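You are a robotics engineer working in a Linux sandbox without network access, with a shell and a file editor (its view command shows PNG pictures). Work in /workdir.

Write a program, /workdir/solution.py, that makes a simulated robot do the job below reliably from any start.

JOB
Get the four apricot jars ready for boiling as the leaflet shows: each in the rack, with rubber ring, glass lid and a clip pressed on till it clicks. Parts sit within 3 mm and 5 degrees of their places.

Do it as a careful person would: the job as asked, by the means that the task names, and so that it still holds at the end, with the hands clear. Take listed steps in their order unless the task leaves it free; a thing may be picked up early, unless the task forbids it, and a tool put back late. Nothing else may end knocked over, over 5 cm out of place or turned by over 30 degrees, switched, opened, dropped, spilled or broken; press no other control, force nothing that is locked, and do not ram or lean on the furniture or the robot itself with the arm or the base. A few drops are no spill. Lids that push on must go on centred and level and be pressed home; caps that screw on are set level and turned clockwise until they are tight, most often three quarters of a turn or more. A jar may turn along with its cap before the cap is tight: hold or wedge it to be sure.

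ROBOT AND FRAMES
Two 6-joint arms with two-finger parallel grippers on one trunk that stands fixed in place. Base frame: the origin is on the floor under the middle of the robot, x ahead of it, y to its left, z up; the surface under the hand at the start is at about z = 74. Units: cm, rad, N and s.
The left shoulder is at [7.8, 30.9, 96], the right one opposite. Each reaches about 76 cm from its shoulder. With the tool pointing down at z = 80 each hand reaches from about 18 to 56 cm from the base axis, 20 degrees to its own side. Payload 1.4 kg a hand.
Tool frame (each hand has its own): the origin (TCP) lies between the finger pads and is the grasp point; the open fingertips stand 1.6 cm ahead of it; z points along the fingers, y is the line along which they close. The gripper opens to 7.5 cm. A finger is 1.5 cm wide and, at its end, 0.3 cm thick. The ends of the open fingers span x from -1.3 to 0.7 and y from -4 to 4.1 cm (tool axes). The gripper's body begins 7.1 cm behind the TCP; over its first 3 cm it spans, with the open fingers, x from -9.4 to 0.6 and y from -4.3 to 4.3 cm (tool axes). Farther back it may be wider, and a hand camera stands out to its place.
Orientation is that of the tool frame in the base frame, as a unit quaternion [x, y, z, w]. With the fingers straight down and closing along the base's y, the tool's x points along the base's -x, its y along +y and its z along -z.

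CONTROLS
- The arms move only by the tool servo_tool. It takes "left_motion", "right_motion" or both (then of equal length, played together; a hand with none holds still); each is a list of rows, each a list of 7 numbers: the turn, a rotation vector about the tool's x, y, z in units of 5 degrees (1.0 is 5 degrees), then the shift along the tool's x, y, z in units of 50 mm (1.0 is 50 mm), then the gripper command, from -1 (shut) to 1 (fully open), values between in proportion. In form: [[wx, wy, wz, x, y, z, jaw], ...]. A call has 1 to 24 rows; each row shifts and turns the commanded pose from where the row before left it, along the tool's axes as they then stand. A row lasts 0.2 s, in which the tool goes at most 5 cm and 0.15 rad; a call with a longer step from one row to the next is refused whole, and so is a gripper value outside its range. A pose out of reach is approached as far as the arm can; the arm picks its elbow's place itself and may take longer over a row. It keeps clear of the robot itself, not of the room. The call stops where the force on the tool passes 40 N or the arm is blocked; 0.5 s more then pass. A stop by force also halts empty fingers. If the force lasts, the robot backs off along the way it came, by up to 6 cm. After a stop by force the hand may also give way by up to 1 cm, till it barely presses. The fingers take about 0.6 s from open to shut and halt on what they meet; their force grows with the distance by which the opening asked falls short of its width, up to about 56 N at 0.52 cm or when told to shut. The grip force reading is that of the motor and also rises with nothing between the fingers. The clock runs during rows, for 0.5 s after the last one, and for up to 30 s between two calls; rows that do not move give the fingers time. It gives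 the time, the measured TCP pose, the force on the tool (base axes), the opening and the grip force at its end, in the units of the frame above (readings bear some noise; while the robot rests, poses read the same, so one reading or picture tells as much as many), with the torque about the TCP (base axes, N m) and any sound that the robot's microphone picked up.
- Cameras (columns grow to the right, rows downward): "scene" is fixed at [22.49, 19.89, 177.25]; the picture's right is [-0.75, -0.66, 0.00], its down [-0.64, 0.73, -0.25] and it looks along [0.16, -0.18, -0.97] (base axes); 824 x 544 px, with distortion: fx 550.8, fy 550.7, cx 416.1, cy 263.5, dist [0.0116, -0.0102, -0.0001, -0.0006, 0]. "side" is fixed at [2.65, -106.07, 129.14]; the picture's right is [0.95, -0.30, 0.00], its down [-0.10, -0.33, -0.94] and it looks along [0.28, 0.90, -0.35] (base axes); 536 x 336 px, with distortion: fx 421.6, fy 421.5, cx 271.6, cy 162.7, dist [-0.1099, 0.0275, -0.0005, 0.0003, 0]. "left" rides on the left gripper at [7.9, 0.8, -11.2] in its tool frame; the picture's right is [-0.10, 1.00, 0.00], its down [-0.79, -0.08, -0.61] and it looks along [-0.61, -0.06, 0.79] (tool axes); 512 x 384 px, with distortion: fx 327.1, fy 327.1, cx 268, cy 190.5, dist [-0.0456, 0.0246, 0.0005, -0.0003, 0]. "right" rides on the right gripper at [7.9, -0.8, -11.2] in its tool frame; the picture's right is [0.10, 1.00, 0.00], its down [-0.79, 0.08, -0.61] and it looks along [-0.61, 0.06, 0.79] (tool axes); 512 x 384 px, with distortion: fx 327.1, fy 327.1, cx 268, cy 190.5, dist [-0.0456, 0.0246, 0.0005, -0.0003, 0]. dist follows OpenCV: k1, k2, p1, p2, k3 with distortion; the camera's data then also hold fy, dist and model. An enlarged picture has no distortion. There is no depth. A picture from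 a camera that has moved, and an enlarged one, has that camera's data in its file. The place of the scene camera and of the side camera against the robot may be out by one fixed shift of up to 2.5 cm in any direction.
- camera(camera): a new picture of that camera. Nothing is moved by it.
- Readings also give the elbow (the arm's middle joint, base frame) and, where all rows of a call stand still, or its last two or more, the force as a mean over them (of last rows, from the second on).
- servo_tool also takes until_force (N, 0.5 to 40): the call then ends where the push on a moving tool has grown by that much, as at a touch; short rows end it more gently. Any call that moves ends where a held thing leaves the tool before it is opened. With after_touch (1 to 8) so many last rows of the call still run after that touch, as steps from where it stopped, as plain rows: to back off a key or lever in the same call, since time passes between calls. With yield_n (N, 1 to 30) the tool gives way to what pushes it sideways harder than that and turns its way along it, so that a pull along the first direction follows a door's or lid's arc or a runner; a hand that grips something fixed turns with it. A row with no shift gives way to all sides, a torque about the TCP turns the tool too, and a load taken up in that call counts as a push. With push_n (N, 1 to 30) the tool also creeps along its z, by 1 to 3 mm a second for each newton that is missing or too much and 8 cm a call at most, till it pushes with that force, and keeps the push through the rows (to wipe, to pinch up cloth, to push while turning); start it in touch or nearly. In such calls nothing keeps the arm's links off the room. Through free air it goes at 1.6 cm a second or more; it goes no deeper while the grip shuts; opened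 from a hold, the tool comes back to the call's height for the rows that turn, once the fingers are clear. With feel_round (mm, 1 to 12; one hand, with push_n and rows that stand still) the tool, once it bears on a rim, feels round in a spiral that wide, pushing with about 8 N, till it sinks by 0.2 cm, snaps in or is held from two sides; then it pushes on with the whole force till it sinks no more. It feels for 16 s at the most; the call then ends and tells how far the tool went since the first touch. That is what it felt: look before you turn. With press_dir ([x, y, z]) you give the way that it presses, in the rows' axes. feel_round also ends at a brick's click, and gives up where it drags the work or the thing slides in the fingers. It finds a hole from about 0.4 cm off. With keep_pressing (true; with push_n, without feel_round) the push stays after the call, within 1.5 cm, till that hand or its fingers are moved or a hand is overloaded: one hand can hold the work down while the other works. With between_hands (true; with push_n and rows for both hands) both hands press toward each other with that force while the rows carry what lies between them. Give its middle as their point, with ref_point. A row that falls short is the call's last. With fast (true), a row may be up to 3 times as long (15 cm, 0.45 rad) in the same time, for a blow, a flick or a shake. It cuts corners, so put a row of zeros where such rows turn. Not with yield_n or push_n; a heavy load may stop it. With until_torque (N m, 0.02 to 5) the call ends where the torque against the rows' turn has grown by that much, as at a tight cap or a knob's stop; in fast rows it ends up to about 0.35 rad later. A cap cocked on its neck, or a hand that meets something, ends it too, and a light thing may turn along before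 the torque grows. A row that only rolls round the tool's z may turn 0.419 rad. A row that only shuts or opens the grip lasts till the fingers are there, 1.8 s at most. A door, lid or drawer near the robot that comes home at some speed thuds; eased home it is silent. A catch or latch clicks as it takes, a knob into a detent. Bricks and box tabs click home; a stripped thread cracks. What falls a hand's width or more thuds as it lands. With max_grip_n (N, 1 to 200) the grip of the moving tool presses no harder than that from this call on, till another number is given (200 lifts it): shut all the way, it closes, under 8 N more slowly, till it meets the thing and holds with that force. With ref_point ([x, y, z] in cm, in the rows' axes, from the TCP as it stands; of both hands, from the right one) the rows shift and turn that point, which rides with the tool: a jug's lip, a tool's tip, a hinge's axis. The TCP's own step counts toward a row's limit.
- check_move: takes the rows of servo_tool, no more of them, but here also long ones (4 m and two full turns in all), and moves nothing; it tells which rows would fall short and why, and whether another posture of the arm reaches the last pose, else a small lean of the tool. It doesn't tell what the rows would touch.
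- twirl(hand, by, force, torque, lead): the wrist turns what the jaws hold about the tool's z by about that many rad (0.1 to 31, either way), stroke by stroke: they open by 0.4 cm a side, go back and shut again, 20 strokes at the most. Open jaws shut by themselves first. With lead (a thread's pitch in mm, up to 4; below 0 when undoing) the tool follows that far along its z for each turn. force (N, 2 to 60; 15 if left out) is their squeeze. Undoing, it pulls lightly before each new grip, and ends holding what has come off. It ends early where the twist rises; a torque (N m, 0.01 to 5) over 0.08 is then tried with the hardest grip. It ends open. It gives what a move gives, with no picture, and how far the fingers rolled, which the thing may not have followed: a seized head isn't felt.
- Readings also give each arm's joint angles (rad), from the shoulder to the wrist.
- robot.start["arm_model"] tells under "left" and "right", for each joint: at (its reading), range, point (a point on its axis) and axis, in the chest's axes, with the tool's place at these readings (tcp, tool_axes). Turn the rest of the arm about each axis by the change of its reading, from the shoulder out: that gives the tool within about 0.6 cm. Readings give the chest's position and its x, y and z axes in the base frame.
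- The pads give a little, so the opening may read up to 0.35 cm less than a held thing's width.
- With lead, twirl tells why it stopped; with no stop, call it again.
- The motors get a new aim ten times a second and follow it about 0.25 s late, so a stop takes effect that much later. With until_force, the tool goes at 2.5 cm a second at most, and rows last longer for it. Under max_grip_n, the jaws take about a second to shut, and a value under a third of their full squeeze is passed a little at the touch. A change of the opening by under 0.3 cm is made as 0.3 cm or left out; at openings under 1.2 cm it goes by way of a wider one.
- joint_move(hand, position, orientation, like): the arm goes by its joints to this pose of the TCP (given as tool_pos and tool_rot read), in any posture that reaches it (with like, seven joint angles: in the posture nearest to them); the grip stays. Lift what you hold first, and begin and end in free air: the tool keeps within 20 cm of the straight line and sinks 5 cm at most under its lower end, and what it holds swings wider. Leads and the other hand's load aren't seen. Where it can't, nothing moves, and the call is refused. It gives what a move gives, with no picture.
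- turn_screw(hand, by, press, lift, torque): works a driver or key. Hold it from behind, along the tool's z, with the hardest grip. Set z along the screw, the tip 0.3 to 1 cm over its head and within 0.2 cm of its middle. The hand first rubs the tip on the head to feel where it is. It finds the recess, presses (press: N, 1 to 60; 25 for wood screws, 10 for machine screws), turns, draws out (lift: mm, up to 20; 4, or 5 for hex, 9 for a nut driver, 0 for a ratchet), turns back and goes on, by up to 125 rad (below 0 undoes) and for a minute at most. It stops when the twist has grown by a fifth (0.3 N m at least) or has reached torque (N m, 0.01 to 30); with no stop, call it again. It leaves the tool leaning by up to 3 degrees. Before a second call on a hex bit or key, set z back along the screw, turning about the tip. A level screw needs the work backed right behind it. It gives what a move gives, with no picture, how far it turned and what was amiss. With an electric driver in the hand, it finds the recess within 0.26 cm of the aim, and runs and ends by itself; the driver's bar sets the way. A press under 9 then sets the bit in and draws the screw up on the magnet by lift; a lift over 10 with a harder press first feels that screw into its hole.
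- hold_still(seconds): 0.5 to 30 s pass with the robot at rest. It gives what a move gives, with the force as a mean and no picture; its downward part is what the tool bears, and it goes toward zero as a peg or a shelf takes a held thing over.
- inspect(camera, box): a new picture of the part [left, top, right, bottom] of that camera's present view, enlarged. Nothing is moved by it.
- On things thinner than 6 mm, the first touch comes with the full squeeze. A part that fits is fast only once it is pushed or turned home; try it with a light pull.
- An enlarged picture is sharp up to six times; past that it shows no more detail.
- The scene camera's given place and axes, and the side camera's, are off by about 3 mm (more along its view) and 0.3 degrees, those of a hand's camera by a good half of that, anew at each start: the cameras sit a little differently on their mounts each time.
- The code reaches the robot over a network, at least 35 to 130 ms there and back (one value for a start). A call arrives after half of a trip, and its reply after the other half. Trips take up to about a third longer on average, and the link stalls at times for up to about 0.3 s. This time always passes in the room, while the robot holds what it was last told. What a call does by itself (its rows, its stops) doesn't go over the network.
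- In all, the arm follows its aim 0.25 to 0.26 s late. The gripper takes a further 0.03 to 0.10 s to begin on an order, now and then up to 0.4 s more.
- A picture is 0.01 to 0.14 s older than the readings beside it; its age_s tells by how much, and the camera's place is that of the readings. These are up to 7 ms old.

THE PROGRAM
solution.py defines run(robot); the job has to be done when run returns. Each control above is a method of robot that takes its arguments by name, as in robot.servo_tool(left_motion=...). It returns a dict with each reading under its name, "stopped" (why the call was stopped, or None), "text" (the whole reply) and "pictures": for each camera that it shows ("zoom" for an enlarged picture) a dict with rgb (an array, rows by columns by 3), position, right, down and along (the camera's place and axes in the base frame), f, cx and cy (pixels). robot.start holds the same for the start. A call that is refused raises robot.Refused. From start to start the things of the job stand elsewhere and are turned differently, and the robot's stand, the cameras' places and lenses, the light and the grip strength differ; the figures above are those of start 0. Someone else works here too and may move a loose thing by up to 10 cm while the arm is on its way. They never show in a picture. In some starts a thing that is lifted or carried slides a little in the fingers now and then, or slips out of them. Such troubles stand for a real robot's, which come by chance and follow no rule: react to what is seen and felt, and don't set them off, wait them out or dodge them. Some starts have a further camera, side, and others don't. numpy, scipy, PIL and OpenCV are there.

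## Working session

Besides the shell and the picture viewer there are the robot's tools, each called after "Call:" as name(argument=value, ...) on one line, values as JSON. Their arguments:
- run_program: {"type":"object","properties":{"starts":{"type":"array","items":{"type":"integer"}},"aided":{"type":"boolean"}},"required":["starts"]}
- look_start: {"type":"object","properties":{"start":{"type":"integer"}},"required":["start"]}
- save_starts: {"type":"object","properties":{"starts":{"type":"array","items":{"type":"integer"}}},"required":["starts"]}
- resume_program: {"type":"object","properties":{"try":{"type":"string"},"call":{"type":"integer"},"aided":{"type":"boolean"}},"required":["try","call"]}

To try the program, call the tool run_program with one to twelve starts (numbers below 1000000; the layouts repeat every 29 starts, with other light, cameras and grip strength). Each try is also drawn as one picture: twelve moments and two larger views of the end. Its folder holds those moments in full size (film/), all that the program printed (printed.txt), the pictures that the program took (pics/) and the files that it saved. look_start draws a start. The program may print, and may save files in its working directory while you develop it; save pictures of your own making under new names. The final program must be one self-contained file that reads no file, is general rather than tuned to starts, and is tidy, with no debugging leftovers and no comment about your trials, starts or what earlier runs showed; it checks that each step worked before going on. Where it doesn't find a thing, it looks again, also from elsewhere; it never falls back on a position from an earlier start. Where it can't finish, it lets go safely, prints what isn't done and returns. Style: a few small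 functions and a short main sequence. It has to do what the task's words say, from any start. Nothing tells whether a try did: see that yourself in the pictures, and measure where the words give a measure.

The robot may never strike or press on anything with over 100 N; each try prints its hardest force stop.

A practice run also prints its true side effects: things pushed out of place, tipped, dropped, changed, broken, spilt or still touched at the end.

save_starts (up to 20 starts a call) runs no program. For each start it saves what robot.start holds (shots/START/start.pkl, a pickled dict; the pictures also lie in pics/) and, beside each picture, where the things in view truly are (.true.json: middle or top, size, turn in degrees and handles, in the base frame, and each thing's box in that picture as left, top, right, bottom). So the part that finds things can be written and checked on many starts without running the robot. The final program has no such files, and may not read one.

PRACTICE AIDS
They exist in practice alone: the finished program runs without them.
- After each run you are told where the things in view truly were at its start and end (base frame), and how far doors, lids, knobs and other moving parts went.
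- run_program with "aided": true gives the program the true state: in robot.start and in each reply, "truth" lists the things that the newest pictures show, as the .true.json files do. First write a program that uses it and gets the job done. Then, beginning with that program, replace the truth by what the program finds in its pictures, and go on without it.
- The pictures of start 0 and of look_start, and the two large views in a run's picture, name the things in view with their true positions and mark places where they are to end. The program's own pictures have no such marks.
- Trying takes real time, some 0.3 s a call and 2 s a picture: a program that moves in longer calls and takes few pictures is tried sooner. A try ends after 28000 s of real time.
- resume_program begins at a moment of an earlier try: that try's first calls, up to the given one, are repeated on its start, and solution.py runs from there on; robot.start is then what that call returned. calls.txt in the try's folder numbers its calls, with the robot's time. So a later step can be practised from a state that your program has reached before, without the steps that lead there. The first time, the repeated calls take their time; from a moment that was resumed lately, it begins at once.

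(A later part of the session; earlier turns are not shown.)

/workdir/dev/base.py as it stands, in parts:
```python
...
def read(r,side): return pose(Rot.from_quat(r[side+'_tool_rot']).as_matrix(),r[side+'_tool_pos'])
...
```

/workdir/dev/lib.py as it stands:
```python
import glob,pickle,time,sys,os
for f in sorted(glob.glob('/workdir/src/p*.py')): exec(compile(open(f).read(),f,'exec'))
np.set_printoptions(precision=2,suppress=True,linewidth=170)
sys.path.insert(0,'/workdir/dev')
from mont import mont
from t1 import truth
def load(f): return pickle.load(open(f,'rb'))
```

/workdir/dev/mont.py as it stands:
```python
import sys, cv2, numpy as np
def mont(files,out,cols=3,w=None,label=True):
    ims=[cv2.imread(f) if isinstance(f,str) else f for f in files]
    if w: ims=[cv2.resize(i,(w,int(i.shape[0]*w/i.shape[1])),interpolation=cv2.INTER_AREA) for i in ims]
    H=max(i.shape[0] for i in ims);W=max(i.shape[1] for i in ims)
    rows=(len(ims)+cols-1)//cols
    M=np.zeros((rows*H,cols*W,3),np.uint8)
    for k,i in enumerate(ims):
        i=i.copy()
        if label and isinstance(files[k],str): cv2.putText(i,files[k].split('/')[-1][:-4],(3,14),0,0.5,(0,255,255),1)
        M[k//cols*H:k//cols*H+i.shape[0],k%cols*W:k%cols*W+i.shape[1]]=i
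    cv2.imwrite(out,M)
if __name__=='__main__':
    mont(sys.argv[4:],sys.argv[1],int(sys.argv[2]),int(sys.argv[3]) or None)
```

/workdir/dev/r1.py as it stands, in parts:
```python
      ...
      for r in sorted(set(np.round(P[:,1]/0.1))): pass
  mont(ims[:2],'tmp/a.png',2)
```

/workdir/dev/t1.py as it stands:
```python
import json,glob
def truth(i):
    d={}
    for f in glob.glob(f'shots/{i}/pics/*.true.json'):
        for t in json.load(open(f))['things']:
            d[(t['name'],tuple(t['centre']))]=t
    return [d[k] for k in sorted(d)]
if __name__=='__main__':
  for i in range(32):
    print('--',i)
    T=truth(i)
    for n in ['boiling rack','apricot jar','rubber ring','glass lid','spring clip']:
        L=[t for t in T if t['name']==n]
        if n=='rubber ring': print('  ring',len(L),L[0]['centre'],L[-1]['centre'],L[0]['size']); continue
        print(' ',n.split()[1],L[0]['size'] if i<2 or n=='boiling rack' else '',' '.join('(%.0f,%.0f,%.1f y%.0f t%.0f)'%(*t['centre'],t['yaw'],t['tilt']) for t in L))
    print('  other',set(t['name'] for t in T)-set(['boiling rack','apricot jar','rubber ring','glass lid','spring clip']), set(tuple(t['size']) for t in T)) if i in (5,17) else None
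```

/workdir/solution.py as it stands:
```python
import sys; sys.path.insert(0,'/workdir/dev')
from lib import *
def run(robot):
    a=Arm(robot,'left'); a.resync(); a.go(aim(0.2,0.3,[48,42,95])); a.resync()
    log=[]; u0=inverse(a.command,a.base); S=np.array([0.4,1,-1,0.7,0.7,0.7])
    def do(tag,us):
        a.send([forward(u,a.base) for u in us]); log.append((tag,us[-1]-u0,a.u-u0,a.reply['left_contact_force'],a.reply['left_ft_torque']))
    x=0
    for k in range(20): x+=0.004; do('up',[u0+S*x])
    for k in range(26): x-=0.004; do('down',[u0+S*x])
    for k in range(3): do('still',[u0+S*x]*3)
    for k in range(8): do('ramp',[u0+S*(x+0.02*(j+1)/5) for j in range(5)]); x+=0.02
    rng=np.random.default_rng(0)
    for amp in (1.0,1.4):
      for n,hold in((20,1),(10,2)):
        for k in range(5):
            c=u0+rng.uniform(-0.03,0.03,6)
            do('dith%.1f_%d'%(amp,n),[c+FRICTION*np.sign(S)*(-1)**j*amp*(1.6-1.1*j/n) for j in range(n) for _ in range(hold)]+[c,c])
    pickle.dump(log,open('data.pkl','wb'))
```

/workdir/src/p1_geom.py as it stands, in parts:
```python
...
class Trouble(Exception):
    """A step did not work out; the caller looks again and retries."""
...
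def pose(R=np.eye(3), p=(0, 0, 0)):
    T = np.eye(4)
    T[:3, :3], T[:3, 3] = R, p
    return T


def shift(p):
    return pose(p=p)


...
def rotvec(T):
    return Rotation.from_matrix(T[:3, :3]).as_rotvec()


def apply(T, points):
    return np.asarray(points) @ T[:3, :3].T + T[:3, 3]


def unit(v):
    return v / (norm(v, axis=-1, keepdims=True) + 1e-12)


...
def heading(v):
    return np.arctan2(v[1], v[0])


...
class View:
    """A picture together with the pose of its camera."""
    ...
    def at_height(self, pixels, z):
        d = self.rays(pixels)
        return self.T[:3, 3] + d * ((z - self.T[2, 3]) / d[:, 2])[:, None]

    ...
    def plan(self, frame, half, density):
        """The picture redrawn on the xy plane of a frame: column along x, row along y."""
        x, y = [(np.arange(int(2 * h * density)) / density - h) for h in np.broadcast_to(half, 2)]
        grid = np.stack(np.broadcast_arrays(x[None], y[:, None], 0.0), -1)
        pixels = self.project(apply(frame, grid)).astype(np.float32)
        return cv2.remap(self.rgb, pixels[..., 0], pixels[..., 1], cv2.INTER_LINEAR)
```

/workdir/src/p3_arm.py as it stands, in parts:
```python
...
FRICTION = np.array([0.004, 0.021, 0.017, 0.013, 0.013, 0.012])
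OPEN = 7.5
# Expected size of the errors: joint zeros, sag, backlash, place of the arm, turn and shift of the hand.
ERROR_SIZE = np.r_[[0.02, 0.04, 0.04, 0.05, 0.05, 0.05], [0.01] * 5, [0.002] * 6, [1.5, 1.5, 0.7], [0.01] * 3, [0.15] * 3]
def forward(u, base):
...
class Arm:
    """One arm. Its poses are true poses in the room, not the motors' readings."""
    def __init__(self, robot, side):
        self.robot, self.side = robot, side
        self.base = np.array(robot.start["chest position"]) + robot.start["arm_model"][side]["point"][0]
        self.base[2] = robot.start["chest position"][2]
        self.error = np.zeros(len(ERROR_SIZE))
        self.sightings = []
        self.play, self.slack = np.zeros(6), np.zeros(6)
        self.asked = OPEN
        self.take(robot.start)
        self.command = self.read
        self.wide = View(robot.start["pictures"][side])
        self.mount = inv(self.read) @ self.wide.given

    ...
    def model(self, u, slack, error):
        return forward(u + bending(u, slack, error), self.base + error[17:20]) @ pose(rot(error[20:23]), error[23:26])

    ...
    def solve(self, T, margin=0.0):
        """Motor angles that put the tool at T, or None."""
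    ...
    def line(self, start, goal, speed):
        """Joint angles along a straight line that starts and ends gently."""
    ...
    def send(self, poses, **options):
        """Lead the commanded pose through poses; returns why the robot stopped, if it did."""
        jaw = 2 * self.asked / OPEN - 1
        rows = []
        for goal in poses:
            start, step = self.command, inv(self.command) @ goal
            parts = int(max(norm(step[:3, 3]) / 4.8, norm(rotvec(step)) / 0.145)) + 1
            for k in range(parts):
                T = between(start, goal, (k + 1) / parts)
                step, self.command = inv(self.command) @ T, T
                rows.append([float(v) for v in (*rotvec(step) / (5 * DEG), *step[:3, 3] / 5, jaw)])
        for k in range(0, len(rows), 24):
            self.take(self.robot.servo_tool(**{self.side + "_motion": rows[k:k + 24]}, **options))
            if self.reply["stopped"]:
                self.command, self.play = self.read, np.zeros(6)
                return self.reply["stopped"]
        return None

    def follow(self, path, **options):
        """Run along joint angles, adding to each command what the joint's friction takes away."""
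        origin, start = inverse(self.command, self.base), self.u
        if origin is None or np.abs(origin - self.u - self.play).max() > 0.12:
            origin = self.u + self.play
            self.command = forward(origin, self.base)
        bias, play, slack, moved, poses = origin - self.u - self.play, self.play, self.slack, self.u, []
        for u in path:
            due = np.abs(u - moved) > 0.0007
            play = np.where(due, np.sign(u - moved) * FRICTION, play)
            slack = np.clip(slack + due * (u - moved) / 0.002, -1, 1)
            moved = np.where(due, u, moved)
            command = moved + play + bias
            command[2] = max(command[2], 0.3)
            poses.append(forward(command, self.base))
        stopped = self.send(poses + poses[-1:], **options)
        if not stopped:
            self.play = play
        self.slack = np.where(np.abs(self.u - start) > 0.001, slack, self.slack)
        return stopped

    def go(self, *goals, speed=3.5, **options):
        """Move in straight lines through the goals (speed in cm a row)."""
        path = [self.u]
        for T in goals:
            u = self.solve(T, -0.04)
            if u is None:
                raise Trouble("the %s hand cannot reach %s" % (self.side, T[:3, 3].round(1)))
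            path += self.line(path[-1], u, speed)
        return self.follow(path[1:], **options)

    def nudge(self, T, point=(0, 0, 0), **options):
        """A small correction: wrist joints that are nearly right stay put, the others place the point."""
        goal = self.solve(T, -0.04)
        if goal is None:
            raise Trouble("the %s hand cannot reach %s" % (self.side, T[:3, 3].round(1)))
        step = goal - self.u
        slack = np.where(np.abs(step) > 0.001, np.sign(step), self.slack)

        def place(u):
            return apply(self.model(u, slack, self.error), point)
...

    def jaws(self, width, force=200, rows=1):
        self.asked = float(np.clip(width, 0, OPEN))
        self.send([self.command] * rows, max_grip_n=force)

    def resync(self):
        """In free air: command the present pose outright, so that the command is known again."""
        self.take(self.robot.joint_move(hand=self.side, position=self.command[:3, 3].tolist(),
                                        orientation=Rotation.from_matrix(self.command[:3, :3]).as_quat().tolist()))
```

View /workdir/tmp/m.png

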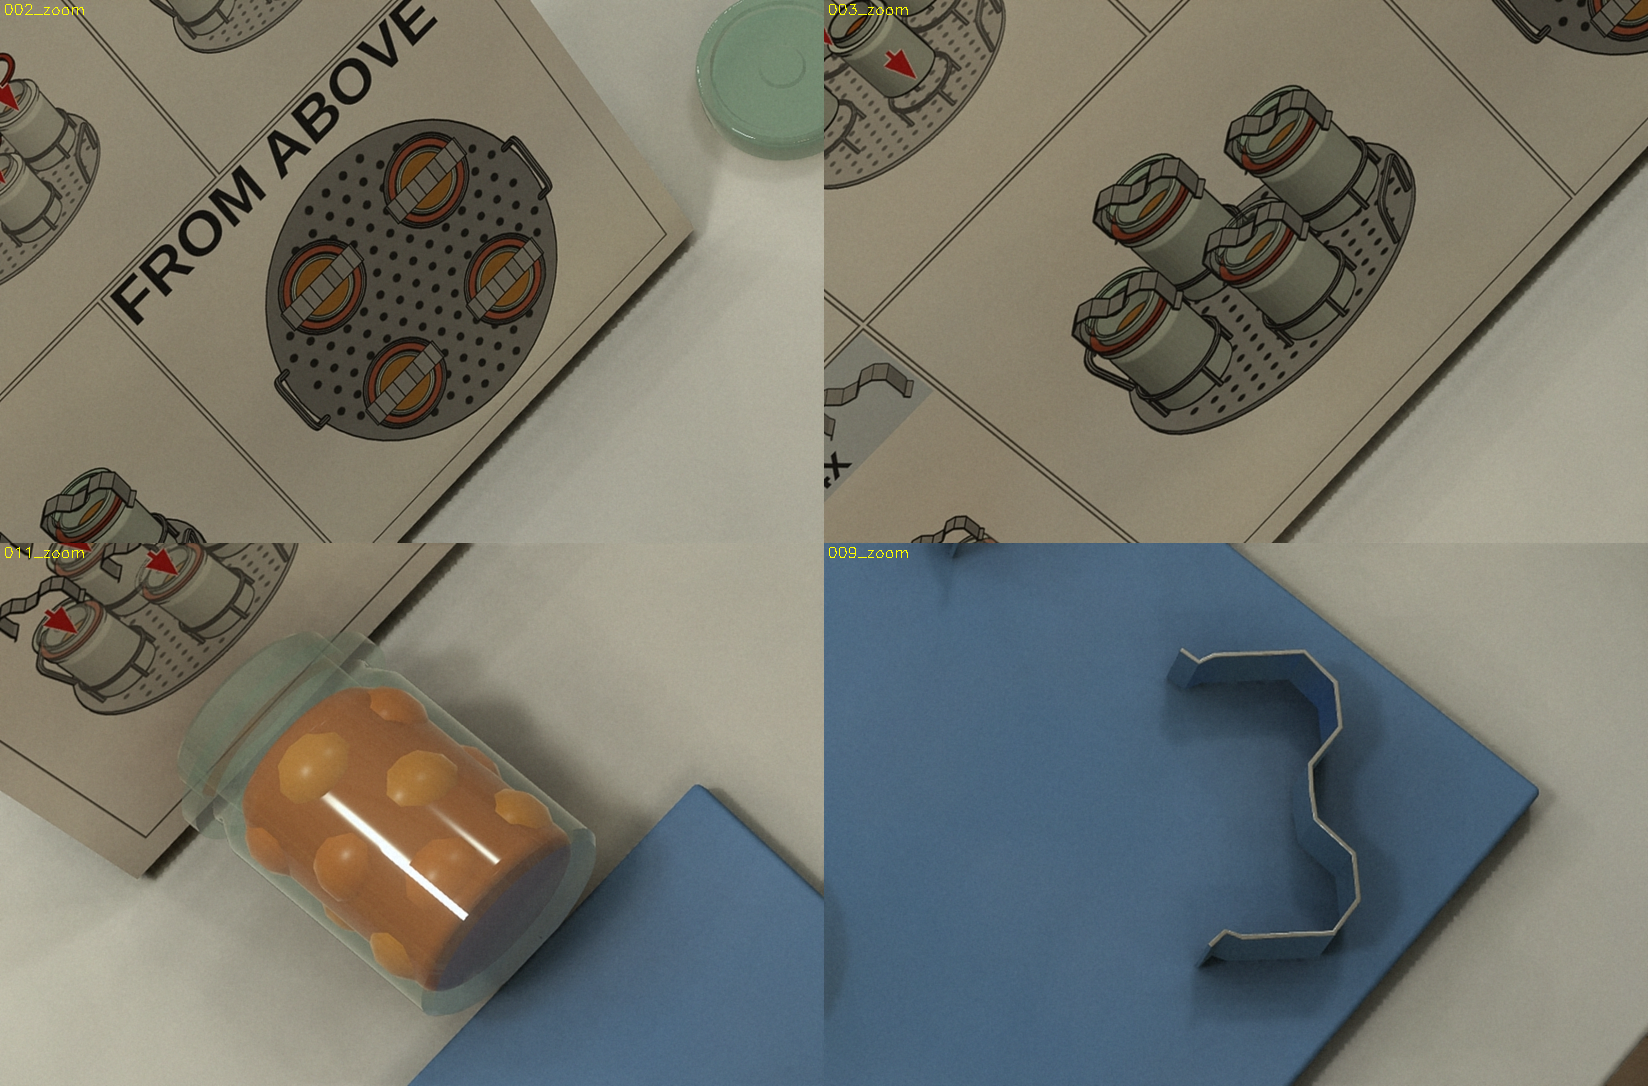

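```bash
cd /workdir; head -c 2500 runs/006_start16/printed.txt; echo; cat runs/003_start0/pics/009_zoom.json; echo; head -5 runs/006_start16/calls.txt | cut -c1-300; ls runs/006_start16 runs/007_start16; python - <<'E'
import sys; sys.path.insert(0,'dev')
from lib import *
import json
def view(f):
    d=json.load(open(f+'.json')); d['rgb']=cv2.imread(f+'.png')[...,::-1].copy(); return View(d)
v=view('runs/003_start0/pics/009_zoom')
px=np.array([(1182,650),(1199,661),(1213,654),(1304,651),(1336,682),(1340,726),(1310,764),(1314,819),(1354,853),(1358,901),(1335,933),(1243,937),(1227,931),(1210,945)])-[824,544]
P=v.at_height(px,76.4-1.0)
c=(P+P[::-1])/2; ax=unit((P[:7]-P[::-1][:7]).sum(0)); up=np.cross(Z,ax)
Q=np.c_[(P-P[6:8].mean(0))@ax,(P-P[6:8].mean(0))@up]; print(Q)
E
```

```text
[44.1 13.4 75. ] -1.2520376096437502
left 0 0 [-0.4   0.85  0.88  1.41  0.01  0.01] [0.6  0.22 0.16 0.15] 89 [0.95 0.63 0.24] [ 0.91  4.04 -2.91]
left 0 1 [-0.44  0.79  0.97  1.31 -0.02  0.03] [1.   0.18 0.16] 71 [-0.02 -0.07 -0.05] [0.18 0.05 0.11]
left 0 2 [-0.43  0.76  1.02  1.28 -0.02  0.03] [0.31 0.15 0.1 ] 75 [-0.19 -0.16 -0.13] [0.1  0.33 0.23]
left 1 0 [ 0.15 -0.51  2.47  0.79  0.46  0.8 ] [0.53 0.6  0.37 0.43] 89 [-0.13 -0.33 -0.33] [ 0.05 -0.34  0.23]
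left 1 1 [ 0.24 -0.43  2.38  0.84  0.48  0.89] [0.16 0.06] 92 [ 0.02 -0.03 -0.01] [ 0.02 -0.06 -0.02]
left 1 2 [ 0.25 -0.46  2.39  0.84  0.49  0.91] [0.6  0.58 0.35] 91 [-0.    0.06 -0.05] [-0.02 -0.04 -0.05]
left 2 0 [-0.7  -0.    1.8   1.09 -0.2  -0.85] [0.39 0.31 0.33 0.34] 119 [-0.21 -0.2  -0.13] [-0.15  0.32  0.22]
left 2 1 [-0.67 -0.07  1.85  1.12 -0.2  -0.82] [0.32 0.18 0.35] 115 [-0.09 -0.12  0.1 ] [ 0.18 -0.1   0.08]
left 2 2 [-0.67 -0.09  1.84  1.13 -0.2  -0.82] [0.34 0.38 0.4 ] 117 [-0.12 -0.07 -0.06] [0.23 0.01 0.14]
left 3 0 [-0.27  0.24  1.75  0.86  0.12  0.96] [0.42 0.07] 105 [ 0.02  0.05 -0.03] [ 0.01  0.33 -0.07]
left 3 1 [-0.34  0.2   1.85  0.79  0.1   0.9 ] [0.4  0.08 0.16] 100 [-0.06  0.1  -0.07] [0.08 0.29 0.09]
left 3 2 [-0.33  0.19  1.87  0.77  0.1   0.9 ] [0.11 0.09 0.07] 103 [ 0.04  0.05 -0.02] [-0.14 -0.01 -0.1 ]
left 4 0 [-0.72 -0.56  2.42  0.81 -0.32 -0.15] [0.35 0.42 0.45 0.63] 111 [-0.08 -0.01 -0.12] [ 0.23 -0.09  0.12]
left 4 1 [-0.75 -0.5   2.35  0.83 -0.34 -0.18] [0.09 0.65 0.59] 111 [-0.    0.06 -0.03] [-0.03 -0.01 -0.21]
left 4 2 [-0.76 -0.57  2.36  0.83 -0.35 -0.18] [0.59 0.57 0.5 ] 113 [-0.11 -0.05 -0.01] [ 0.05 -0.12  0.05]
left 5 0 [-0.49  0.11  1.98  0.65 -0.05  0.15] [0.8  0.33 0.08 0.04] 94 [ 0.03 -0.02  0.02] [-0.03  0.16  0.1 ]
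left 5 1 [-0.52  0.09  2.    0.66 -0.07  0.13] [0.23 0.14 0.18] 98 [ 0.01 -0.01 -0.01] [0.02 0.04 0.1 ]
left 5 2 [-0.53  0.08  2.    0.66 -0.08  0.13] [0.42 0.35 0.16] 97 [-0.01 -0.09 -0.03] [ 0.12 -0.05  0.08]
left 6 0 [-0.42 -0.43  2.38  0.67 -0.   -0.63] [0.29 0.66 0.56 0.46] 115 [ 0.06 -0.04  0.06] [0.09 0.09 0.03]
left 6 1 [-0.32 -0.39  2.3   0.73  0.05 -0.54] [0.17 0.62 0.54] 114 [0.04 0.09 0.06] [ 0.08 -0.01 -0.09]
left 6 2 [-0.34 -0.45  2.3   0.73  0.02 -0.54] [0.46 0.41 0.6 ] 112 [-0.02 -0.05  0.04] [0.17 0.05 0.17]
left 7 0 [-0.78 -0.58  2.54  0.6  -0.28 -0.18] [0.94 0.97 0.96 0.95] 108 [ 0.04 -0.03 -0.02] [ 0.13 -0.16  0.09]
left 7 1 [-0.78 -0.58  2.54  0.6  -0.28 -0.18] [3.33 3.31 3.3 ] 107 [ 0.02 -0.01 -0.03] [ 0.13 -0.
{"position": [22.49, 19.89, 177.25], "right": [-0.7528, -0.6582, 0.0], "down": [-0.6381, 0.7298, -0.2453], "along": [0.1615, -0.1847, -0.9694], "f": 4984.4, "cx": -618.7, "cy": 619.7, "age_s": 0.084}
1 0.8 s joint_move
2 5.4 s servo_tool
3 6.2 s joint_move
4 10.2 s servo_tool
5 10.2 s camera
runs/006_start16:
calls.txt
data.pkl
film
film.png
pics
printed.txt
solution.py

runs/007_start16:
calls.txt
data.pkl
film
film.png
pics
printed.txt
solution.py
[[ 3.34  2.49]
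 [ 3.07  2.15]
 [ 3.21  1.83]
 [ 3.19 -0.15]
 [ 2.45 -0.77]
 [ 1.45 -0.75]
 [ 0.62 -0.02]
 [-0.62  0.02]
 [-1.42 -0.76]
 [-2.5  -0.74]
 [-3.19 -0.17]
 [-3.18  1.8 ]
 [-3.04  2.12]
 [-3.33  2.51]]
```

```bash
cd /workdir; cat runs/006_start16/solution.py; python dev/t1.py | grep -A5 -E "^-- (4|5|6|9|10|11|14)$" | cut -c1-170
```

```text
import sys; sys.path.insert(0,'/workdir/dev')
from lib import *
def run(robot):
    A={s:Arm(robot,s) for s in ('left','right')}
    for s,a in A.items():
        g=1 if s=='left' else -1
        a.resync(); a.go(aim(g*0.9,0.4,[26,58*g,98]))
    wide=View(robot.camera(camera='scene')['pictures']['scene']); m=rough_rack(wide)
    cube=np.array(list(itertools.product((-1,1),(-1,1),(0,0.3))))
    v=View(robot.inspect(camera='scene',box=wide.box(m+cube*12))['pictures']['zoom'])
    rack=fit_rack(v,m); dz=PLATE-rack[2,3]; rack[2,3]=PLATE; print(rack[:3,3],dz)
    rng=np.random.default_rng(1); out={'rack':rack,'wide':wide.picture,'dz':dz,'truth':robot.start['truth'],'obs':[]}
    for s,a in A.items():
        for k in range(14):
            for _ in range(100000):
                lean=rng.uniform(-0.2,0.2) if k==0 else rng.uniform(-0.5,0.7); h=heading(rack[:3,3]-a.base)
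                R=aim(h+rng.uniform(-1.6,1.6)*(k>0),lean)@turn(X*rng.uniform(-0.5,0.5)*(k>0))
                C=R@a.mount; d=C[:3,:3]@unit(np.array([0,-0.3,1.]))
                p=rack[:3,3]+np.r_[rng.uniform(-4,4,2),0]-d*rng.uniform(22,40)-C[:3,3]
                T=shift(p)@R
                if a.solve(T,0.05) is not None and 90<p[2]<106 and p[0]<rack[0,3]+2 and p[0]>24 and (T@a.mount)[2,3]>90 and d[2]<-0.5: break
            else: continue
            a.go(T); errs=[norm(a.miss(T))]
            for j in range(3):
                if j: T=shift(rng.uniform(-1,1,3)*(2 if j==1 else 0.4))@T; errs=[]
                if a.solve(T) is None: break
                for _ in range(3):
                    a.nudge(T); errs.append(norm(a.miss(T)))
                    if errs[-1]<0.07: break
                v=a.look(); mt=match_holes(v,rack,0.2 if k==0 else 3)
                if mt is None: print(s,k,'none'); break
                C,W=camera_from_holes(v,rack,*mt); g=inv(a.T)@C@inv(a.mount)
                print(s,k,j,a.u,np.array(errs),len(mt[0]),(C@inv(a.mount))[:3,3]-a.T[:3,3],rotvec(g)/DEG,flush=True)
                out['obs'].append((s,a.u,a.slack,C,W,a.mount,len(mt[0])))
                if len(mt[0])>25 and j<2: a.learn(C,W)
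        print(a.error[:17]/DEG,a.error[17:20],a.error[20:23]/DEG,a.error[23:])
        g=1 if s=='left' else -1; a.go(aim(g*0.9,0.4,[26,58*g,98]))
    pickle.dump(out,open('data.pkl','wb'))
-- 4
  rack [23.9, 22.4, 4.9] (45,19,76.4 y-10 t0)
  jar  (29,39,79.0 y-90 t0) (37,39,79.0 y-90 t0) (44,39,79.0 y-90 t0) (61,51,78.2 y177 t0)
  ring 4 [28.8, 48.5, 75.9] [52.2, 48.5, 75.9] [5.8, 5.8, 0.3]
  lid  (29,-0,75.4 y-90 t0) (37,-0,75.4 y-90 t0) (44,-0,75.4 y-90 t0) (59,-1,74.6 y-19 t0)
  clip  (26,-10,75.6 y52 t90) (48,-11,75.6 y-58 t90) (49,-18,75.3 y35 t108)
-- 5
  rack [23.9, 22.4, 4.9] (46,9,76.4 y-14 t0)
  jar  (34,29,79.0 y-90 t0) (42,29,79.0 y-90 t0) (49,29,79.0 y-90 t0) (58,31,79.0 y99 t0)
  ring 4 [33.8, 38.5, 75.9] [57.2, 38.5, 75.9] [5.8, 5.8, 0.3]
  lid  (30,-13,75.4 y-131 t0) (42,-10,75.4 y-90 t0) (49,-10,75.4 y-90 t0) (68,-18,74.6 y-49 t0)
  clip  (32,-23,75.6 y1 t90) (36,-31,74.8 y88 t90) (40,-24,75.6 y-173 t90)
--
-- 6
  rack [23.9, 22.4, 4.9] (46,14,76.4 y-84 t0)
  jar  (27,36,79.0 y-94 t0) (35,35,79.0 y-94 t0) (43,35,79.0 y-94 t0) (61,46,78.2 y91 t0)
  ring 4 [28.1, 45.5, 75.9] [51.4, 43.9, 75.9] [5.8, 5.8, 0.3]
  lid  (27,-3,75.4 y149 t0) (37,-6,75.4 y-90 t0) (46,-6,75.4 y164 t0) (61,-11,74.6 y-12 t0)
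  clip  (26,-15,75.6 y44 t90) (36,-14,75.6 y-142 t90) (37,-22,75.5 y-16 t119)
--
-- 9
  rack [23.9, 22.4, 4.9] (57,10,76.4 y-87 t0)
  jar  (39,29,79.0 y-90 t0) (47,29,79.0 y-90 t0) (54,29,79.0 y-90 t0) (71,39,78.2 y-145 t0)
  ring 4 [38.8, 38.5, 75.9] [62.2, 38.5, 75.9] [5.8, 5.8, 0.3]
  lid  (34,-8,75.1 y-92 t10) (43,-8,75.4 y114 t0) (54,-10,75.4 y-90 t0) (64,-9,75.4 y-33 t0)
  clip  (39,-31,74.8 y-61 t90) (40,-17,75.6 y-10 t90) (52,-27,75.4 y150 t80)
-- 10
  rack [23.9, 22.4, 4.9] (58,4,76.4 y-86 t0)
  jar  (39,24,79.0 y-90 t0) (47,24,79.0 y-90 t0) (54,24,79.0 y-90 t0) (64,25,79.0 y-150 t0)
  ring 4 [38.8, 33.5, 75.9] [62.2, 33.5, 75.9] [5.8, 5.8, 0.3]
  lid  (39,-11,75.2 y-176 t13) (47,-16,75.4 y-90 t0) (55,-15,75.4 y110 t0) (69,-20,74.6 y111 t0)
  clip  (45,-28,75.6 y1 t90) (48,-35,74.8 y162 t90) (60,-24,75.6 y105 t90)
-- 11
  rack [23.9, 22.4, 4.9] (51,10,76.4 y-96 t0)
  jar  (32,30,79.0 y-167 t0) (41,29,79.0 y-90 t0) (49,29,79.0 y-90 t0) (65,34,78.2 y-174 t0)
  ring 4 [33.4, 38.5, 75.9] [56.8, 38.7, 75.9] [5.8, 5.8, 0.3]
  lid  (30,-7,75.1 y102 t11) (42,-10,75.4 y-90 t0) (49,-10,75.4 y-90 t0) (63,-10,75.0 y-64 t9)
  clip  (34,-31,74.8 y79 t90) (38,-19,75.6 y140 t90) (63,-21,75.4 y117 t112)
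--
-- 14
  rack [23.9, 22.4, 4.9] (47,20,76.4 y-89 t0)
  jar  (28,40,79.0 y-97 t0) (36,40,79.0 y-97 t0) (43,39,79.0 y-97 t0) (54,38,79.0 y-9 t0)
  ring 4 [29.1, 50.3, 75.9] [52.3, 47.4, 75.9] [5.8, 5.8, 0.3]
  lid  (26,2,75.2 y131 t12) (37,2,75.4 y-90 t0) (45,-3,75.4 y-89 t0) (53,-0,75.4 y-89 t0)
  clip  (27,-16,75.6 y-120 t90) (35,-16,75.5 y-122 t84) (48,-14,75.6 y116 t90)
```

```bash
cd /workdir; python - <<'E'
s=open('src/p3_arm.py').read()
i=s.index('    def follow(self'); j=s.index('    def jaws(self')
new='''    def follow(self, path, **options):
        """Run along joint angles, adding to each command what the joint's friction takes away."""
        start, last, way, run, poses = self.u, self.u, self.way, np.zeros(6), []
        for u in path:
            step = np.where(np.abs(u - last) > 0.0007, u - last, 0)
            run = np.where(step * way < 0, 0, run) + np.abs(step)
            way, last = np.where(step == 0, way, np.sign(step)), last + step
            command = last + way * FRICTION + self.bias
            command[2] = max(command[2], 0.3)
            poses.append(forward(command, self.base))
        stopped = self.send(poses + poses[-1:], **options)
        self.way = way
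        self.slack = np.where((np.abs(self.u - start) > 0.002) | (run > 0.02), way, self.slack)
        if not stopped and not options:
            self.bias = np.clip(self.bias + (run > BREAKAWAY) * (last - self.u), -0.05, 0.05)
        return stopped

    def go(self, *goals, speed=3.5, **options):
        """Move in straight lines through the goals (speed in cm a row)."""
        path = [self.u]
        for T in goals:
            u = self.solve(T, -0.04)
            if u is None:
                raise Trouble("the %s hand cannot reach %s" % (self.side, T[:3, 3].round(1)))
            path += self.line(path[-1], u, speed)
        return self.follow(path[1:], **options)

    def bend(self, T, point, joints):
        """Angles that bring a point of the hand to its place at T by the given joints alone."""
        u, level = self.u.copy(), [1, 1, 1 in joints]
        for _ in range(3):
            slack = np.where(np.abs(u - self.u) > 0.002, np.sign(u - self.u), self.slack)

            def gap(u):
                now = self.model(u, slack, self.error)
                return np.r_[(apply(T, point) - apply(now, point)) * level,
                             cv2.Rodrigues(T[:3, :3] @ now[:3, :3].T)[0].ravel() * [1, 1, 5]]

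            J = np.array([gap(u) - gap(u + np.eye(6)[j] * 1e-4) for j in joints]).T / 1e-4
            u[joints] += np.linalg.lstsq(J, gap(u), rcond=None)[0]
        return u

    def stroke(self, T, point=(0, 0, 0), speed=1.0, **options):
        """A short, exact way up or down. The elbow sticks and slips in small moves, so it stays put."""
        goal = self.bend(T, point, [1, 3, 4, 5])
        self.way = self.way * [1, 1, 0, 1, 1, 1]
        count = int(norm(self.miss(T, point)) / speed) + 1
        return self.follow([self.u + (goal - self.u) * (k + 1) / count for k in range(count)], **options)

    def trim(self, T, point=(0, 0, 0), within=0.06, tries=4):
        """Take out what is left of the level miss with the wrist alone."""
        for _ in range(tries):
            if norm(self.miss(T, point)[:2]) < within and abs(rotvec(T @ inv(self.T))[2]) < 1.0 * DEG:
                break
            self.follow([self.bend(T, point, [3, 4, 5])])

    def miss(self, T, point=(0, 0, 0)):
        return apply(T, point) - apply(self.T, point)

'''
s=s[:i]+new+s[j:]
s=s.replace("self.play, self.slack = np.zeros(6), np.zeros(6)","self.way, self.slack, self.bias = np.zeros((3, 6))")
s=s.replace("self.command, self.play = self.read, np.zeros(6)","self.command = self.read")
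s=s.replace("OPEN = 7.5\n","BREAKAWAY = np.array([0.015, 0.03, 0.035, 0, 0, 0])\nOPEN = 7.5\n")
open('src/p3_arm.py','w').write(s)
E
cat > solution.py <<'E'
import sys; sys.path.insert(0,'/workdir/dev')
from lib import *
def run(robot):
    f=open('log.txt','w')
    def log(*a): print(*a,file=f,flush=True)
    a=Arm(robot,'left'); a.resync(); rng=np.random.default_rng(int(os.getcwd().split('start')[-1]))
    for k in range(9):
        while True:
            r=rng.uniform(25,58); h=rng.uniform(-0.6,0.4)
            T=aim(h+rng.uniform(-0.5,0.5),rng.uniform(0.1,0.3)+max(0,r-45)*0.04,a.base*[1,1,0]+[r*np.cos(h),r*np.sin(h),91])
            if T[0,3]<54 and a.solve(T,0.1) is not None and a.solve(shift(Z*4)@T,0.1) is not None: break
        def rep(tag,T): log('  %-8s'%tag,a.miss(T),rotvec(T@inv(a.T))/DEG,'bias',np.round(a.bias*1000))
        log(k,r,a.solve(T)); H=shift(Z*3)@T
        a.go(shift(Z*3)@H,H); rep('go',H)
        for j in range(2):
            a.stroke(T,speed=(1.0,0.4)[k%2]); rep('down',T)
            for i in range(3):
                a.trim(T,tries=1); rep('trim',T)
                if norm(a.miss(T)[:2])<0.06: break
            a.stroke(H); rep('up',H)
E
```

```text
(no output)
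```

Call:
run_program(starts=[4], aided=true)

```text
start 4: the program ran to its end; ended at 124 s after 81 calls; force stops 0; side effects: none; picture: runs/008_start4/film.png
truly, at the start (base frame, cm): boiling rack middle [45.3, 19.2, 76.4], turned -10.0 degrees; apricot jar middle [28.8, 38.7, 79.0], turned -90.0 degrees; rubber ring middle [28.8, 48.5, 75.9], turned -90.0 degrees; glass lid middle [28.8, -0.5, 75.4], turned -90.0 degrees; apricot jar middle [36.6, 38.7, 79.0], turned -90.0 degrees; rubber ring middle [36.6, 48.5, 75.9], turned -90.0 degrees; glass lid middle [36.6, -0.5, 75.4], turned -90.0 degrees; apricot jar middle [44.4, 38.7, 79.0], turned -90.0 degrees; rubber ring middle [44.4, 48.5, 75.9], turned -90.0 degrees; glass lid middle [44.4, -0.5, 75.4], turned -90.0 degrees; apricot jar middle [60.7, 51.0, 78.2], turned 177.0 degrees; rubber ring middle [52.2, 48.5, 75.9], turned -90.0 degrees; glass lid middle [59.4, -0.7, 74.6], turned -19.0 degrees; spring clip middle [25.6, -9.6, 75.6], turned 52.0 degrees; spring clip middle [48.5, -10.8, 75.6], turned -58.0 degrees; spring clip middle [49.1, -18.4, 75.3], turned 35.0 degrees
truly, at the end (base frame, cm): boiling rack middle [45.3, 19.2, 76.4], turned -10.0 degrees; apricot jar middle [28.8, 38.7, 79.0], turned -90.0 degrees; rubber ring middle [28.8, 48.5, 75.9], turned -90.0 degrees; glass lid middle [28.8, -0.5, 75.4], turned -90.0 degrees; apricot jar middle [36.6, 38.7, 79.0], turned -90.0 degrees; rubber ring middle [36.6, 48.5, 75.9], turned -90.0 degrees; glass lid middle [36.6, -0.5, 75.4], turned -90.0 degrees; apricot jar middle [44.4, 38.7, 79.0], turned -90.0 degrees; rubber ring middle [44.4, 48.5, 75.9], turned -90.0 degrees; glass lid middle [44.4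, -0.5, 75.4], turned -90.0 degrees; apricot jar middle [60.7, 51.0, 78.2], turned 177.0 degrees; rubber ring middle [52.2, 48.5, 75.9], turned -90.0 degrees; glass lid middle [59.4, -0.7, 74.6], turned -19.0 degrees; spring clip middle [25.6, -9.6, 75.6], turned 52.0 degrees; spring clip middle [48.5, -10.8, 75.6], turned -58.0 degrees; spring clip middle [49.1, -18.4, 75.3], turned 35.0 degrees
```

```bash
cd /workdir; cat $(ls -d runs/*_start4 | tail -1)/log.txt
```

```text
0 39.206377165070634 [ 0.21  0.49  1.47  1.02 -0.08 -0.46]
  go       [0.02 0.03 0.  ] [-0.19  0.05  0.12] bias [ 2.  0. -4.  3.  3. -1.]
  down     [ 0.02 -0.06 -0.15] [ 0.34 -3.53  0.04] bias [ 2.  6. -4.  4.  5. -2.]
  trim     [ 0.02 -0.06 -0.15] [ 0.34 -3.53  0.04] bias [ 2.  6. -4.  4.  5. -2.]
  up       [0.07 0.16 0.44] [ 0.44 -0.7   0.12] bias [ 2. -9. -4. -3. -4. -3.]
  down     [-0.09 -0.27 -0.39] [ 0.14 -2.86 -0.34] bias [ 2.  5. -4.  6.  0. -2.]
  trim     [ 0.01 -0.05 -0.27] [ 1.37 -3.29 -0.13] bias [ 2.  5. -4.  3. -4. -2.]
  up       [ 0.06 -0.07  0.43] [ 0.89 -0.53 -0.2 ] bias [ 2. -8. -4. -1. -3. -1.]
1 48.2605366036365 [ 0.34  0.82  0.94  1.13 -0.04 -0.16]
  go       [0.   0.01 0.36] [ 0.26 -0.41 -0.06] bias [  2. -18.  -1.  -3.  -5.  -0.]
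  down     [-0.07 -0.1  -0.69] [ 0.79 -1.95 -0.15] bias [ 2.  4. -1.  8. -5.  1.]
  trim     [ 0.01 -0.06 -0.66] [ 0.87 -2.28 -0.05] bias [ 2.  4. -1.  4.  0.  1.]
  up       [0.02 0.05 0.38] [ 0.59 -0.33 -0.01] bias [ 2. -6. -1.  0. -3.  1.]
  down     [ 0.07 -0.12  0.06] [ 0.87 -2.76 -0.05] bias [ 2.  5. -1. 17.  4. -0.]
  trim     [-0.01  0.03  0.14] [ 1.44 -2.62 -0.09] bias [ 2.  5. -1. 16.  2.  1.]
  up       [0.37 0.11 0.8 ] [ 0.88 -1.1   0.25] bias [  2. -10.  -1.   4.  -1.  -3.]
2 41.42963075991736 [-0.11  0.47  1.52  0.87 -0.   -0.  ]
  go       [0.22 0.   0.43] [ 0.27 -0.5  -0.25] bias [ -0. -10. -16.  12.  -5.   1.]
  down     [ 0.27  0.   -0.39] [-0.12 -3.26 -0.16] bias [ -0.   2. -16.   1.  -5.   4.]
  trim     [ 0.08 -0.12 -0.39] [-0.56 -2.76 -0.11] bias [ -0.   2. -16.  -1.   2.   4.]
  trim     [ 0.02 -0.02 -0.35] [-0.25 -2.66  0.16] bias [ -0.   2. -16.  -1.   2.   4.]
  up       [-0.11  0.13  0.13] [0.52 0.43 0.02] bias [ -0.  -8. -16.  -5.   2.   6.]
  down     [-0.07  0.04 -0.1 ] [-0.14 -2.78  0.18] bias [ -0.   0. -16.   6.   0.   3.]
  trim     [-0.   -0.01 -0.09] [-0.48 -2.99  0.02] bias [ -0.   0. -16.   4.   4.   3.]
  up       [-0.21 -0.02 -0.19] [-0.01  1.14 -0.07] bias [ -0.   1. -16.   7.   4.   3.]
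3 36.547934194134406 [-0.38  0.34  1.69  0.88 -0.   -0.02]
  go       [-0.25  0.13 -0.28] [0.24 0.31 0.37] bias [-0.  1. -0.  2.  1. -3.]
  down     [-0.12 -0.02  0.1 ] [-1.93 -4.23 -0.01] bias [-0.  1. -0. 11.  6. -3.]
  trim     [0.25 0.05 0.11] [-1.65 -5.21  0.06] bias [-0.  1. -0.  2. -2. -3.]
  trim     [ 0.05 -0.04  0.12] [-1.89 -4.7  -0.1 ] bias [-0.  1. -0. -1. -3. -3.]
  trim     [-0.01  0.07  0.14] [-1.67 -4.62  0.15] bias [-0.  1. -0. -0. -5. -4.]
  up       [-0.1  -0.14  0.16] [-0.82 -0.69 -0.08] bias [-0. -8. -0. -4.  3. -5.]
  down     [0.01 0.17 0.  ] [-1.28 -4.58 -0.15] bias [-0. -4. -0.  3. -5. -5.]
  trim     [-0.07 -0.07  0.01] [-2.26 -4.29 -0.27] bias [-0. -4. -0.  3.  5. -1.]
  trim     [0.08 0.01 0.02] [-1.68 -4.74  0.04] bias [-0. -4. -0.  2. -2. -2.]
  trim     [-0.02 -0.03 -0.  ] [-1.95 -4.34 -0.01] bias [-0. -4. -0.  3.  2. -2.]
  up       [-0.16  0.11 -0.13] [ 0.05 -0.25  0.13] bias [-0. -6. -0.  3. -3. -2.]
4 41.22693439221173 [0.07 0.61 1.3  1.1  0.   0.02]
  go       [ 0.1   0.12 -0.3 ] [ 0.22  0.05 -0.12] bias [ 1. -6.  3. -6. -5.  2.]
  down     [-0.03 -0.13 -0.23] [-0.29 -3.07  0.07] bias [ 1.  8.  3.  8.  1. -1.]
  trim     [ 0.13  0.03 -0.23] [ 0.19 -3.51 -0.01] bias [ 1.  8.  3.  0.  0. -0.]
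  trim     [ 0.14 -0.05  0.02] [-0.03 -3.75 -0.03] bias [ 1.  8.  3. -2.  3. -0.]
  trim     [-0.02  0.02  0.18] [ 0.3  -3.51 -0.  ] bias [ 1.  8.  3.  0.  0. -0.]
  up       [-0.01 -0.05  0.52] [-0.12 -0.53 -0.03] bias [  1. -10.   3.  -5.   3.  -0.]
  down     [-0.03  0.05 -0.29] [ 0.41 -3.05 -0.11] bias [ 1.  0.  3. -1. -0. -0.]
  trim     [ 0.23 -0.05 -0.3 ] [ 0.19 -3.63 -0.01] bias [ 1.  0.  3. -9.  2. -1.]
  trim     [-0.19  0.02 -0.28] [ 0.4  -2.7   0.01] bias [ 1.  0.  3. -4.  1. -1.]
  trim     [ 0.22 -0.02 -0.24] [ 0.41 -3.62  0.12] bias [ 1.  0.  3. -9. -1. -1.]
  up       [-0.01  0.    0.21] [ 0.33 -0.06  0.01] bias [  1.  -9.   3. -13.  -3.  -2.]
5 47.8542174754485 [0.18 0.74 1.09 1.03 0.09 0.3 ]
  go       [-0.19 -0.1   0.46] [ 0.17 -0.03 -0.02] bias [ -2. -19.   3.  -4.  -6.  -3.]
  down     [-0.11 -0.1  -0.69] [ 0.39 -2.01 -0.08] bias [-2.  0.  3. -4. -0. -3.]
  trim     [-0.11 -0.05 -0.7 ] [ 0.72 -1.92  0.08] bias [-2.  0.  3.  2. -2. -3.]
  trim     [ 0.16  0.06 -0.63] [ 1.05 -2.64 -0.09] bias [-2.  0.  3. -6. -3. -1.]
  trim     [-0.09 -0.06 -0.65] [ 0.6  -2.02  0.07] bias [-2.  0.  3.  0.  1. -2.]
  up       [-0.    0.04  0.5 ] [ 0.62 -0.28 -0.06] bias [ -2. -12.   3.  -1.  -2.  -0.]
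  down     [-0.29 -0.12 -0.95] [ 0.52 -1.2   0.16] bias [-2. 11.  3. 11. -0. -4.]
  trim     [ 0.32  0.08 -0.41] [ 1.13 -3.11 -0.07] bias [-2. 11.  3.  0. -0. -3.]
  trim     [0.38 0.03 0.37] [ 1.16 -4.03  0.07] bias [ -2.  11.   3. -12.   1.  -5.]
  trim     [0.11 0.06 1.23] [ 1.53 -4.07 -0.12] bias [-2. 11.  3. -7. -3. -2.]
  up       [-0.22 -0.07  0.75] [ 0.51 -0.05  0.03] bias [ -2. -12.   3.  -5.   1.  -4.]
6 36.939896976763 [-0.42  0.3   1.75  0.81  0.08  0.27]
  go       [ 0.03  0.01 -0.31] [ 0.28  0.56 -0.08] bias [ -1. -12.  -2.  -2.   1.  -2.]
  down     [-0.01 -0.   -0.39] [-1.54 -2.97  0.07] bias [-1.  2. -2.  0.  1. -3.]
  trim     [-0.01 -0.   -0.39] [-1.54 -2.97  0.07] bias [-1.  2. -2.  0.  1. -3.]
  up       [ 0.04 -0.06  0.15] [-0.43 -0.06 -0.18] bias [-1. -6. -2. -7.  1.  0.]
  down     [ 0.08 -0.03 -0.07] [-1.78 -3.61  0.1 ] bias [-1. -1. -2. -7. -2. -2.]
  trim     [-0.    0.08 -0.04] [-1.54 -3.34 -0.  ] bias [-1. -1. -2. -2. -2. -0.]
  trim     [ 0.1  -0.08 -0.02] [-2.03 -3.64  0.08] bias [ -1.  -1.  -2. -10.  -0.  -2.]
  trim     [ 0.07 -0.01  0.01] [-1.81 -3.74 -0.04] bias [ -1.  -1.  -2. -15.  -2.  -1.]
  up       [-0.15  0.13  0.13] [0.02 0.29 0.13] bias [ -1.  -9.  -2. -12.  -2.  -2.]
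7 37.412085834909234 [-0.24  0.41  1.59  0.97 -0.08 -0.45]
  go       [-0.19  0.   -0.32] [-0.01  1.24  0.19] bias [ 0. -9. -9.  2.  3. -5.]
  down     [ 0.1   0.11 -0.25] [-0.65 -3.22 -0.15] bias [ 0.  5. -9.  9. -2. -1.]
  trim     [ 0.02 -0.1  -0.24] [-1.36 -3.07 -0.09] bias [ 0.  5. -9.  5.  3.  0.]
  trim     [ 0.03 -0.01 -0.14] [-0.97 -3.49 -0.07] bias [ 0.  5. -9. -1. -0.  0.]
  up       [-0.01 -0.01  0.25] [-0.09  0.07 -0.05] bias [ 0. -3. -9. -1. -0.  1.]
  down     [ 0.03  0.01 -0.24] [-0.87 -3.25 -0.17] bias [ 0.  6. -9. -0.  1.  4.]
  trim     [ 0.03  0.01 -0.24] [-0.87 -3.25 -0.17] bias [ 0.  6. -9. -0.  1.  4.]
  up       [-0.02 -0.02  0.09] [-0.01  0.2   0.18] bias [ 0. -0. -9. -5.  1.  0.]
8 41.48986043755589 [ 0.37  0.58  1.34  1.06 -0.07 -0.38]
  go       [-0.26 -0.02 -0.43] [-0.12  0.95  0.01] bias [ 0. -0. -2. -3. -3.  1.]
  down     [ 0.11 -0.12  0.18] [ 0.94 -3.83 -0.2 ] bias [ 0.  3. -2.  7.  5.  1.]
  trim     [0.06 0.03 0.18] [ 1.55 -3.6   0.22] bias [ 0.  3. -2.  5.  3. -3.]
  trim     [ 0.07 -0.    0.27] [ 1.46 -3.63  0.  ] bias [ 0.  3. -2.  5.  3. -4.]
  trim     [0.02 0.05 0.27] [ 1.68 -3.53 -0.13] bias [ 0.  3. -2.  2.  1. -4.]
  up       [ 0.06 -0.    0.3 ] [ 0.19 -0.43  0.03] bias [ 0. -8. -2. -4.  4. -4.]
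  down     [-0.17 -0.02 -0.46] [ 1.16 -2.26  0.02] bias [ 0.  7. -2.  6.  0. -4.]
  trim     [ 0.23  0.02 -0.36] [ 1.33 -3.3  -0.03] bias [ 0.  7. -2. -2.  1. -4.]
  trim     [-0.05  0.06 -0.35] [ 1.68 -2.67  0.14] bias [ 0.  7. -2. -4. -5. -4.]
  trim     [ 0.24  0.06 -0.14] [ 1.57 -3.57 -0.14] bias [  0.   7.  -2. -11.  -2.  -2.]
  up       [-0.05  0.04  0.3 ] [ 0.52 -0.05  0.18] bias [  0.  -3.  -2. -11.  -5.  -5.]
```

```bash
cd /workdir; cat >> dev/lib.py <<'E'
import json
def view(f):
    d=json.load(open(f+'.json')); d['rgb']=cv2.imread(f+'.png')[...,::-1].copy(); return View(d)
def save(f,rgb): cv2.imwrite(f,np.ascontiguousarray(rgb[...,::-1]))
E
python - <<'E'
import sys; sys.path.insert(0,'dev')
from lib import *
v=view('runs/003_start0/pics/011_zoom')
px=np.array([(255,150),(505,385)]); P=v.at_height(px,76.8-1.0); a=heading(P[0]-P[1]); c=P.mean(0)
im=v.plan(pose(rot(Z*a),c),[6,4],90)
im=np.clip((im.astype(float)-60)*2,0,255).astype(np.uint8)
for k in range(13): cv2.line(im,(k*90,0),(k*90,15),(255,0,0)); cv2.putText(im,str(k-6),(k*90+2,25),0,0.4,(255,0,0))
for k in range(9): cv2.line(im,(0,k*90),(15,k*90),(255,0,0))
save('tmp/a.png',im); print(c,a/DEG, v.T[:3,3]-c)
E
python dev/mont.py tmp/m.png 2 760 tmp/a.png runs/003_start0/pics/013_zoom.png
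```

```text
[59.53 31.1  75.8 ] -0.09285251537191935 [-37.04 -11.21 101.45]
```

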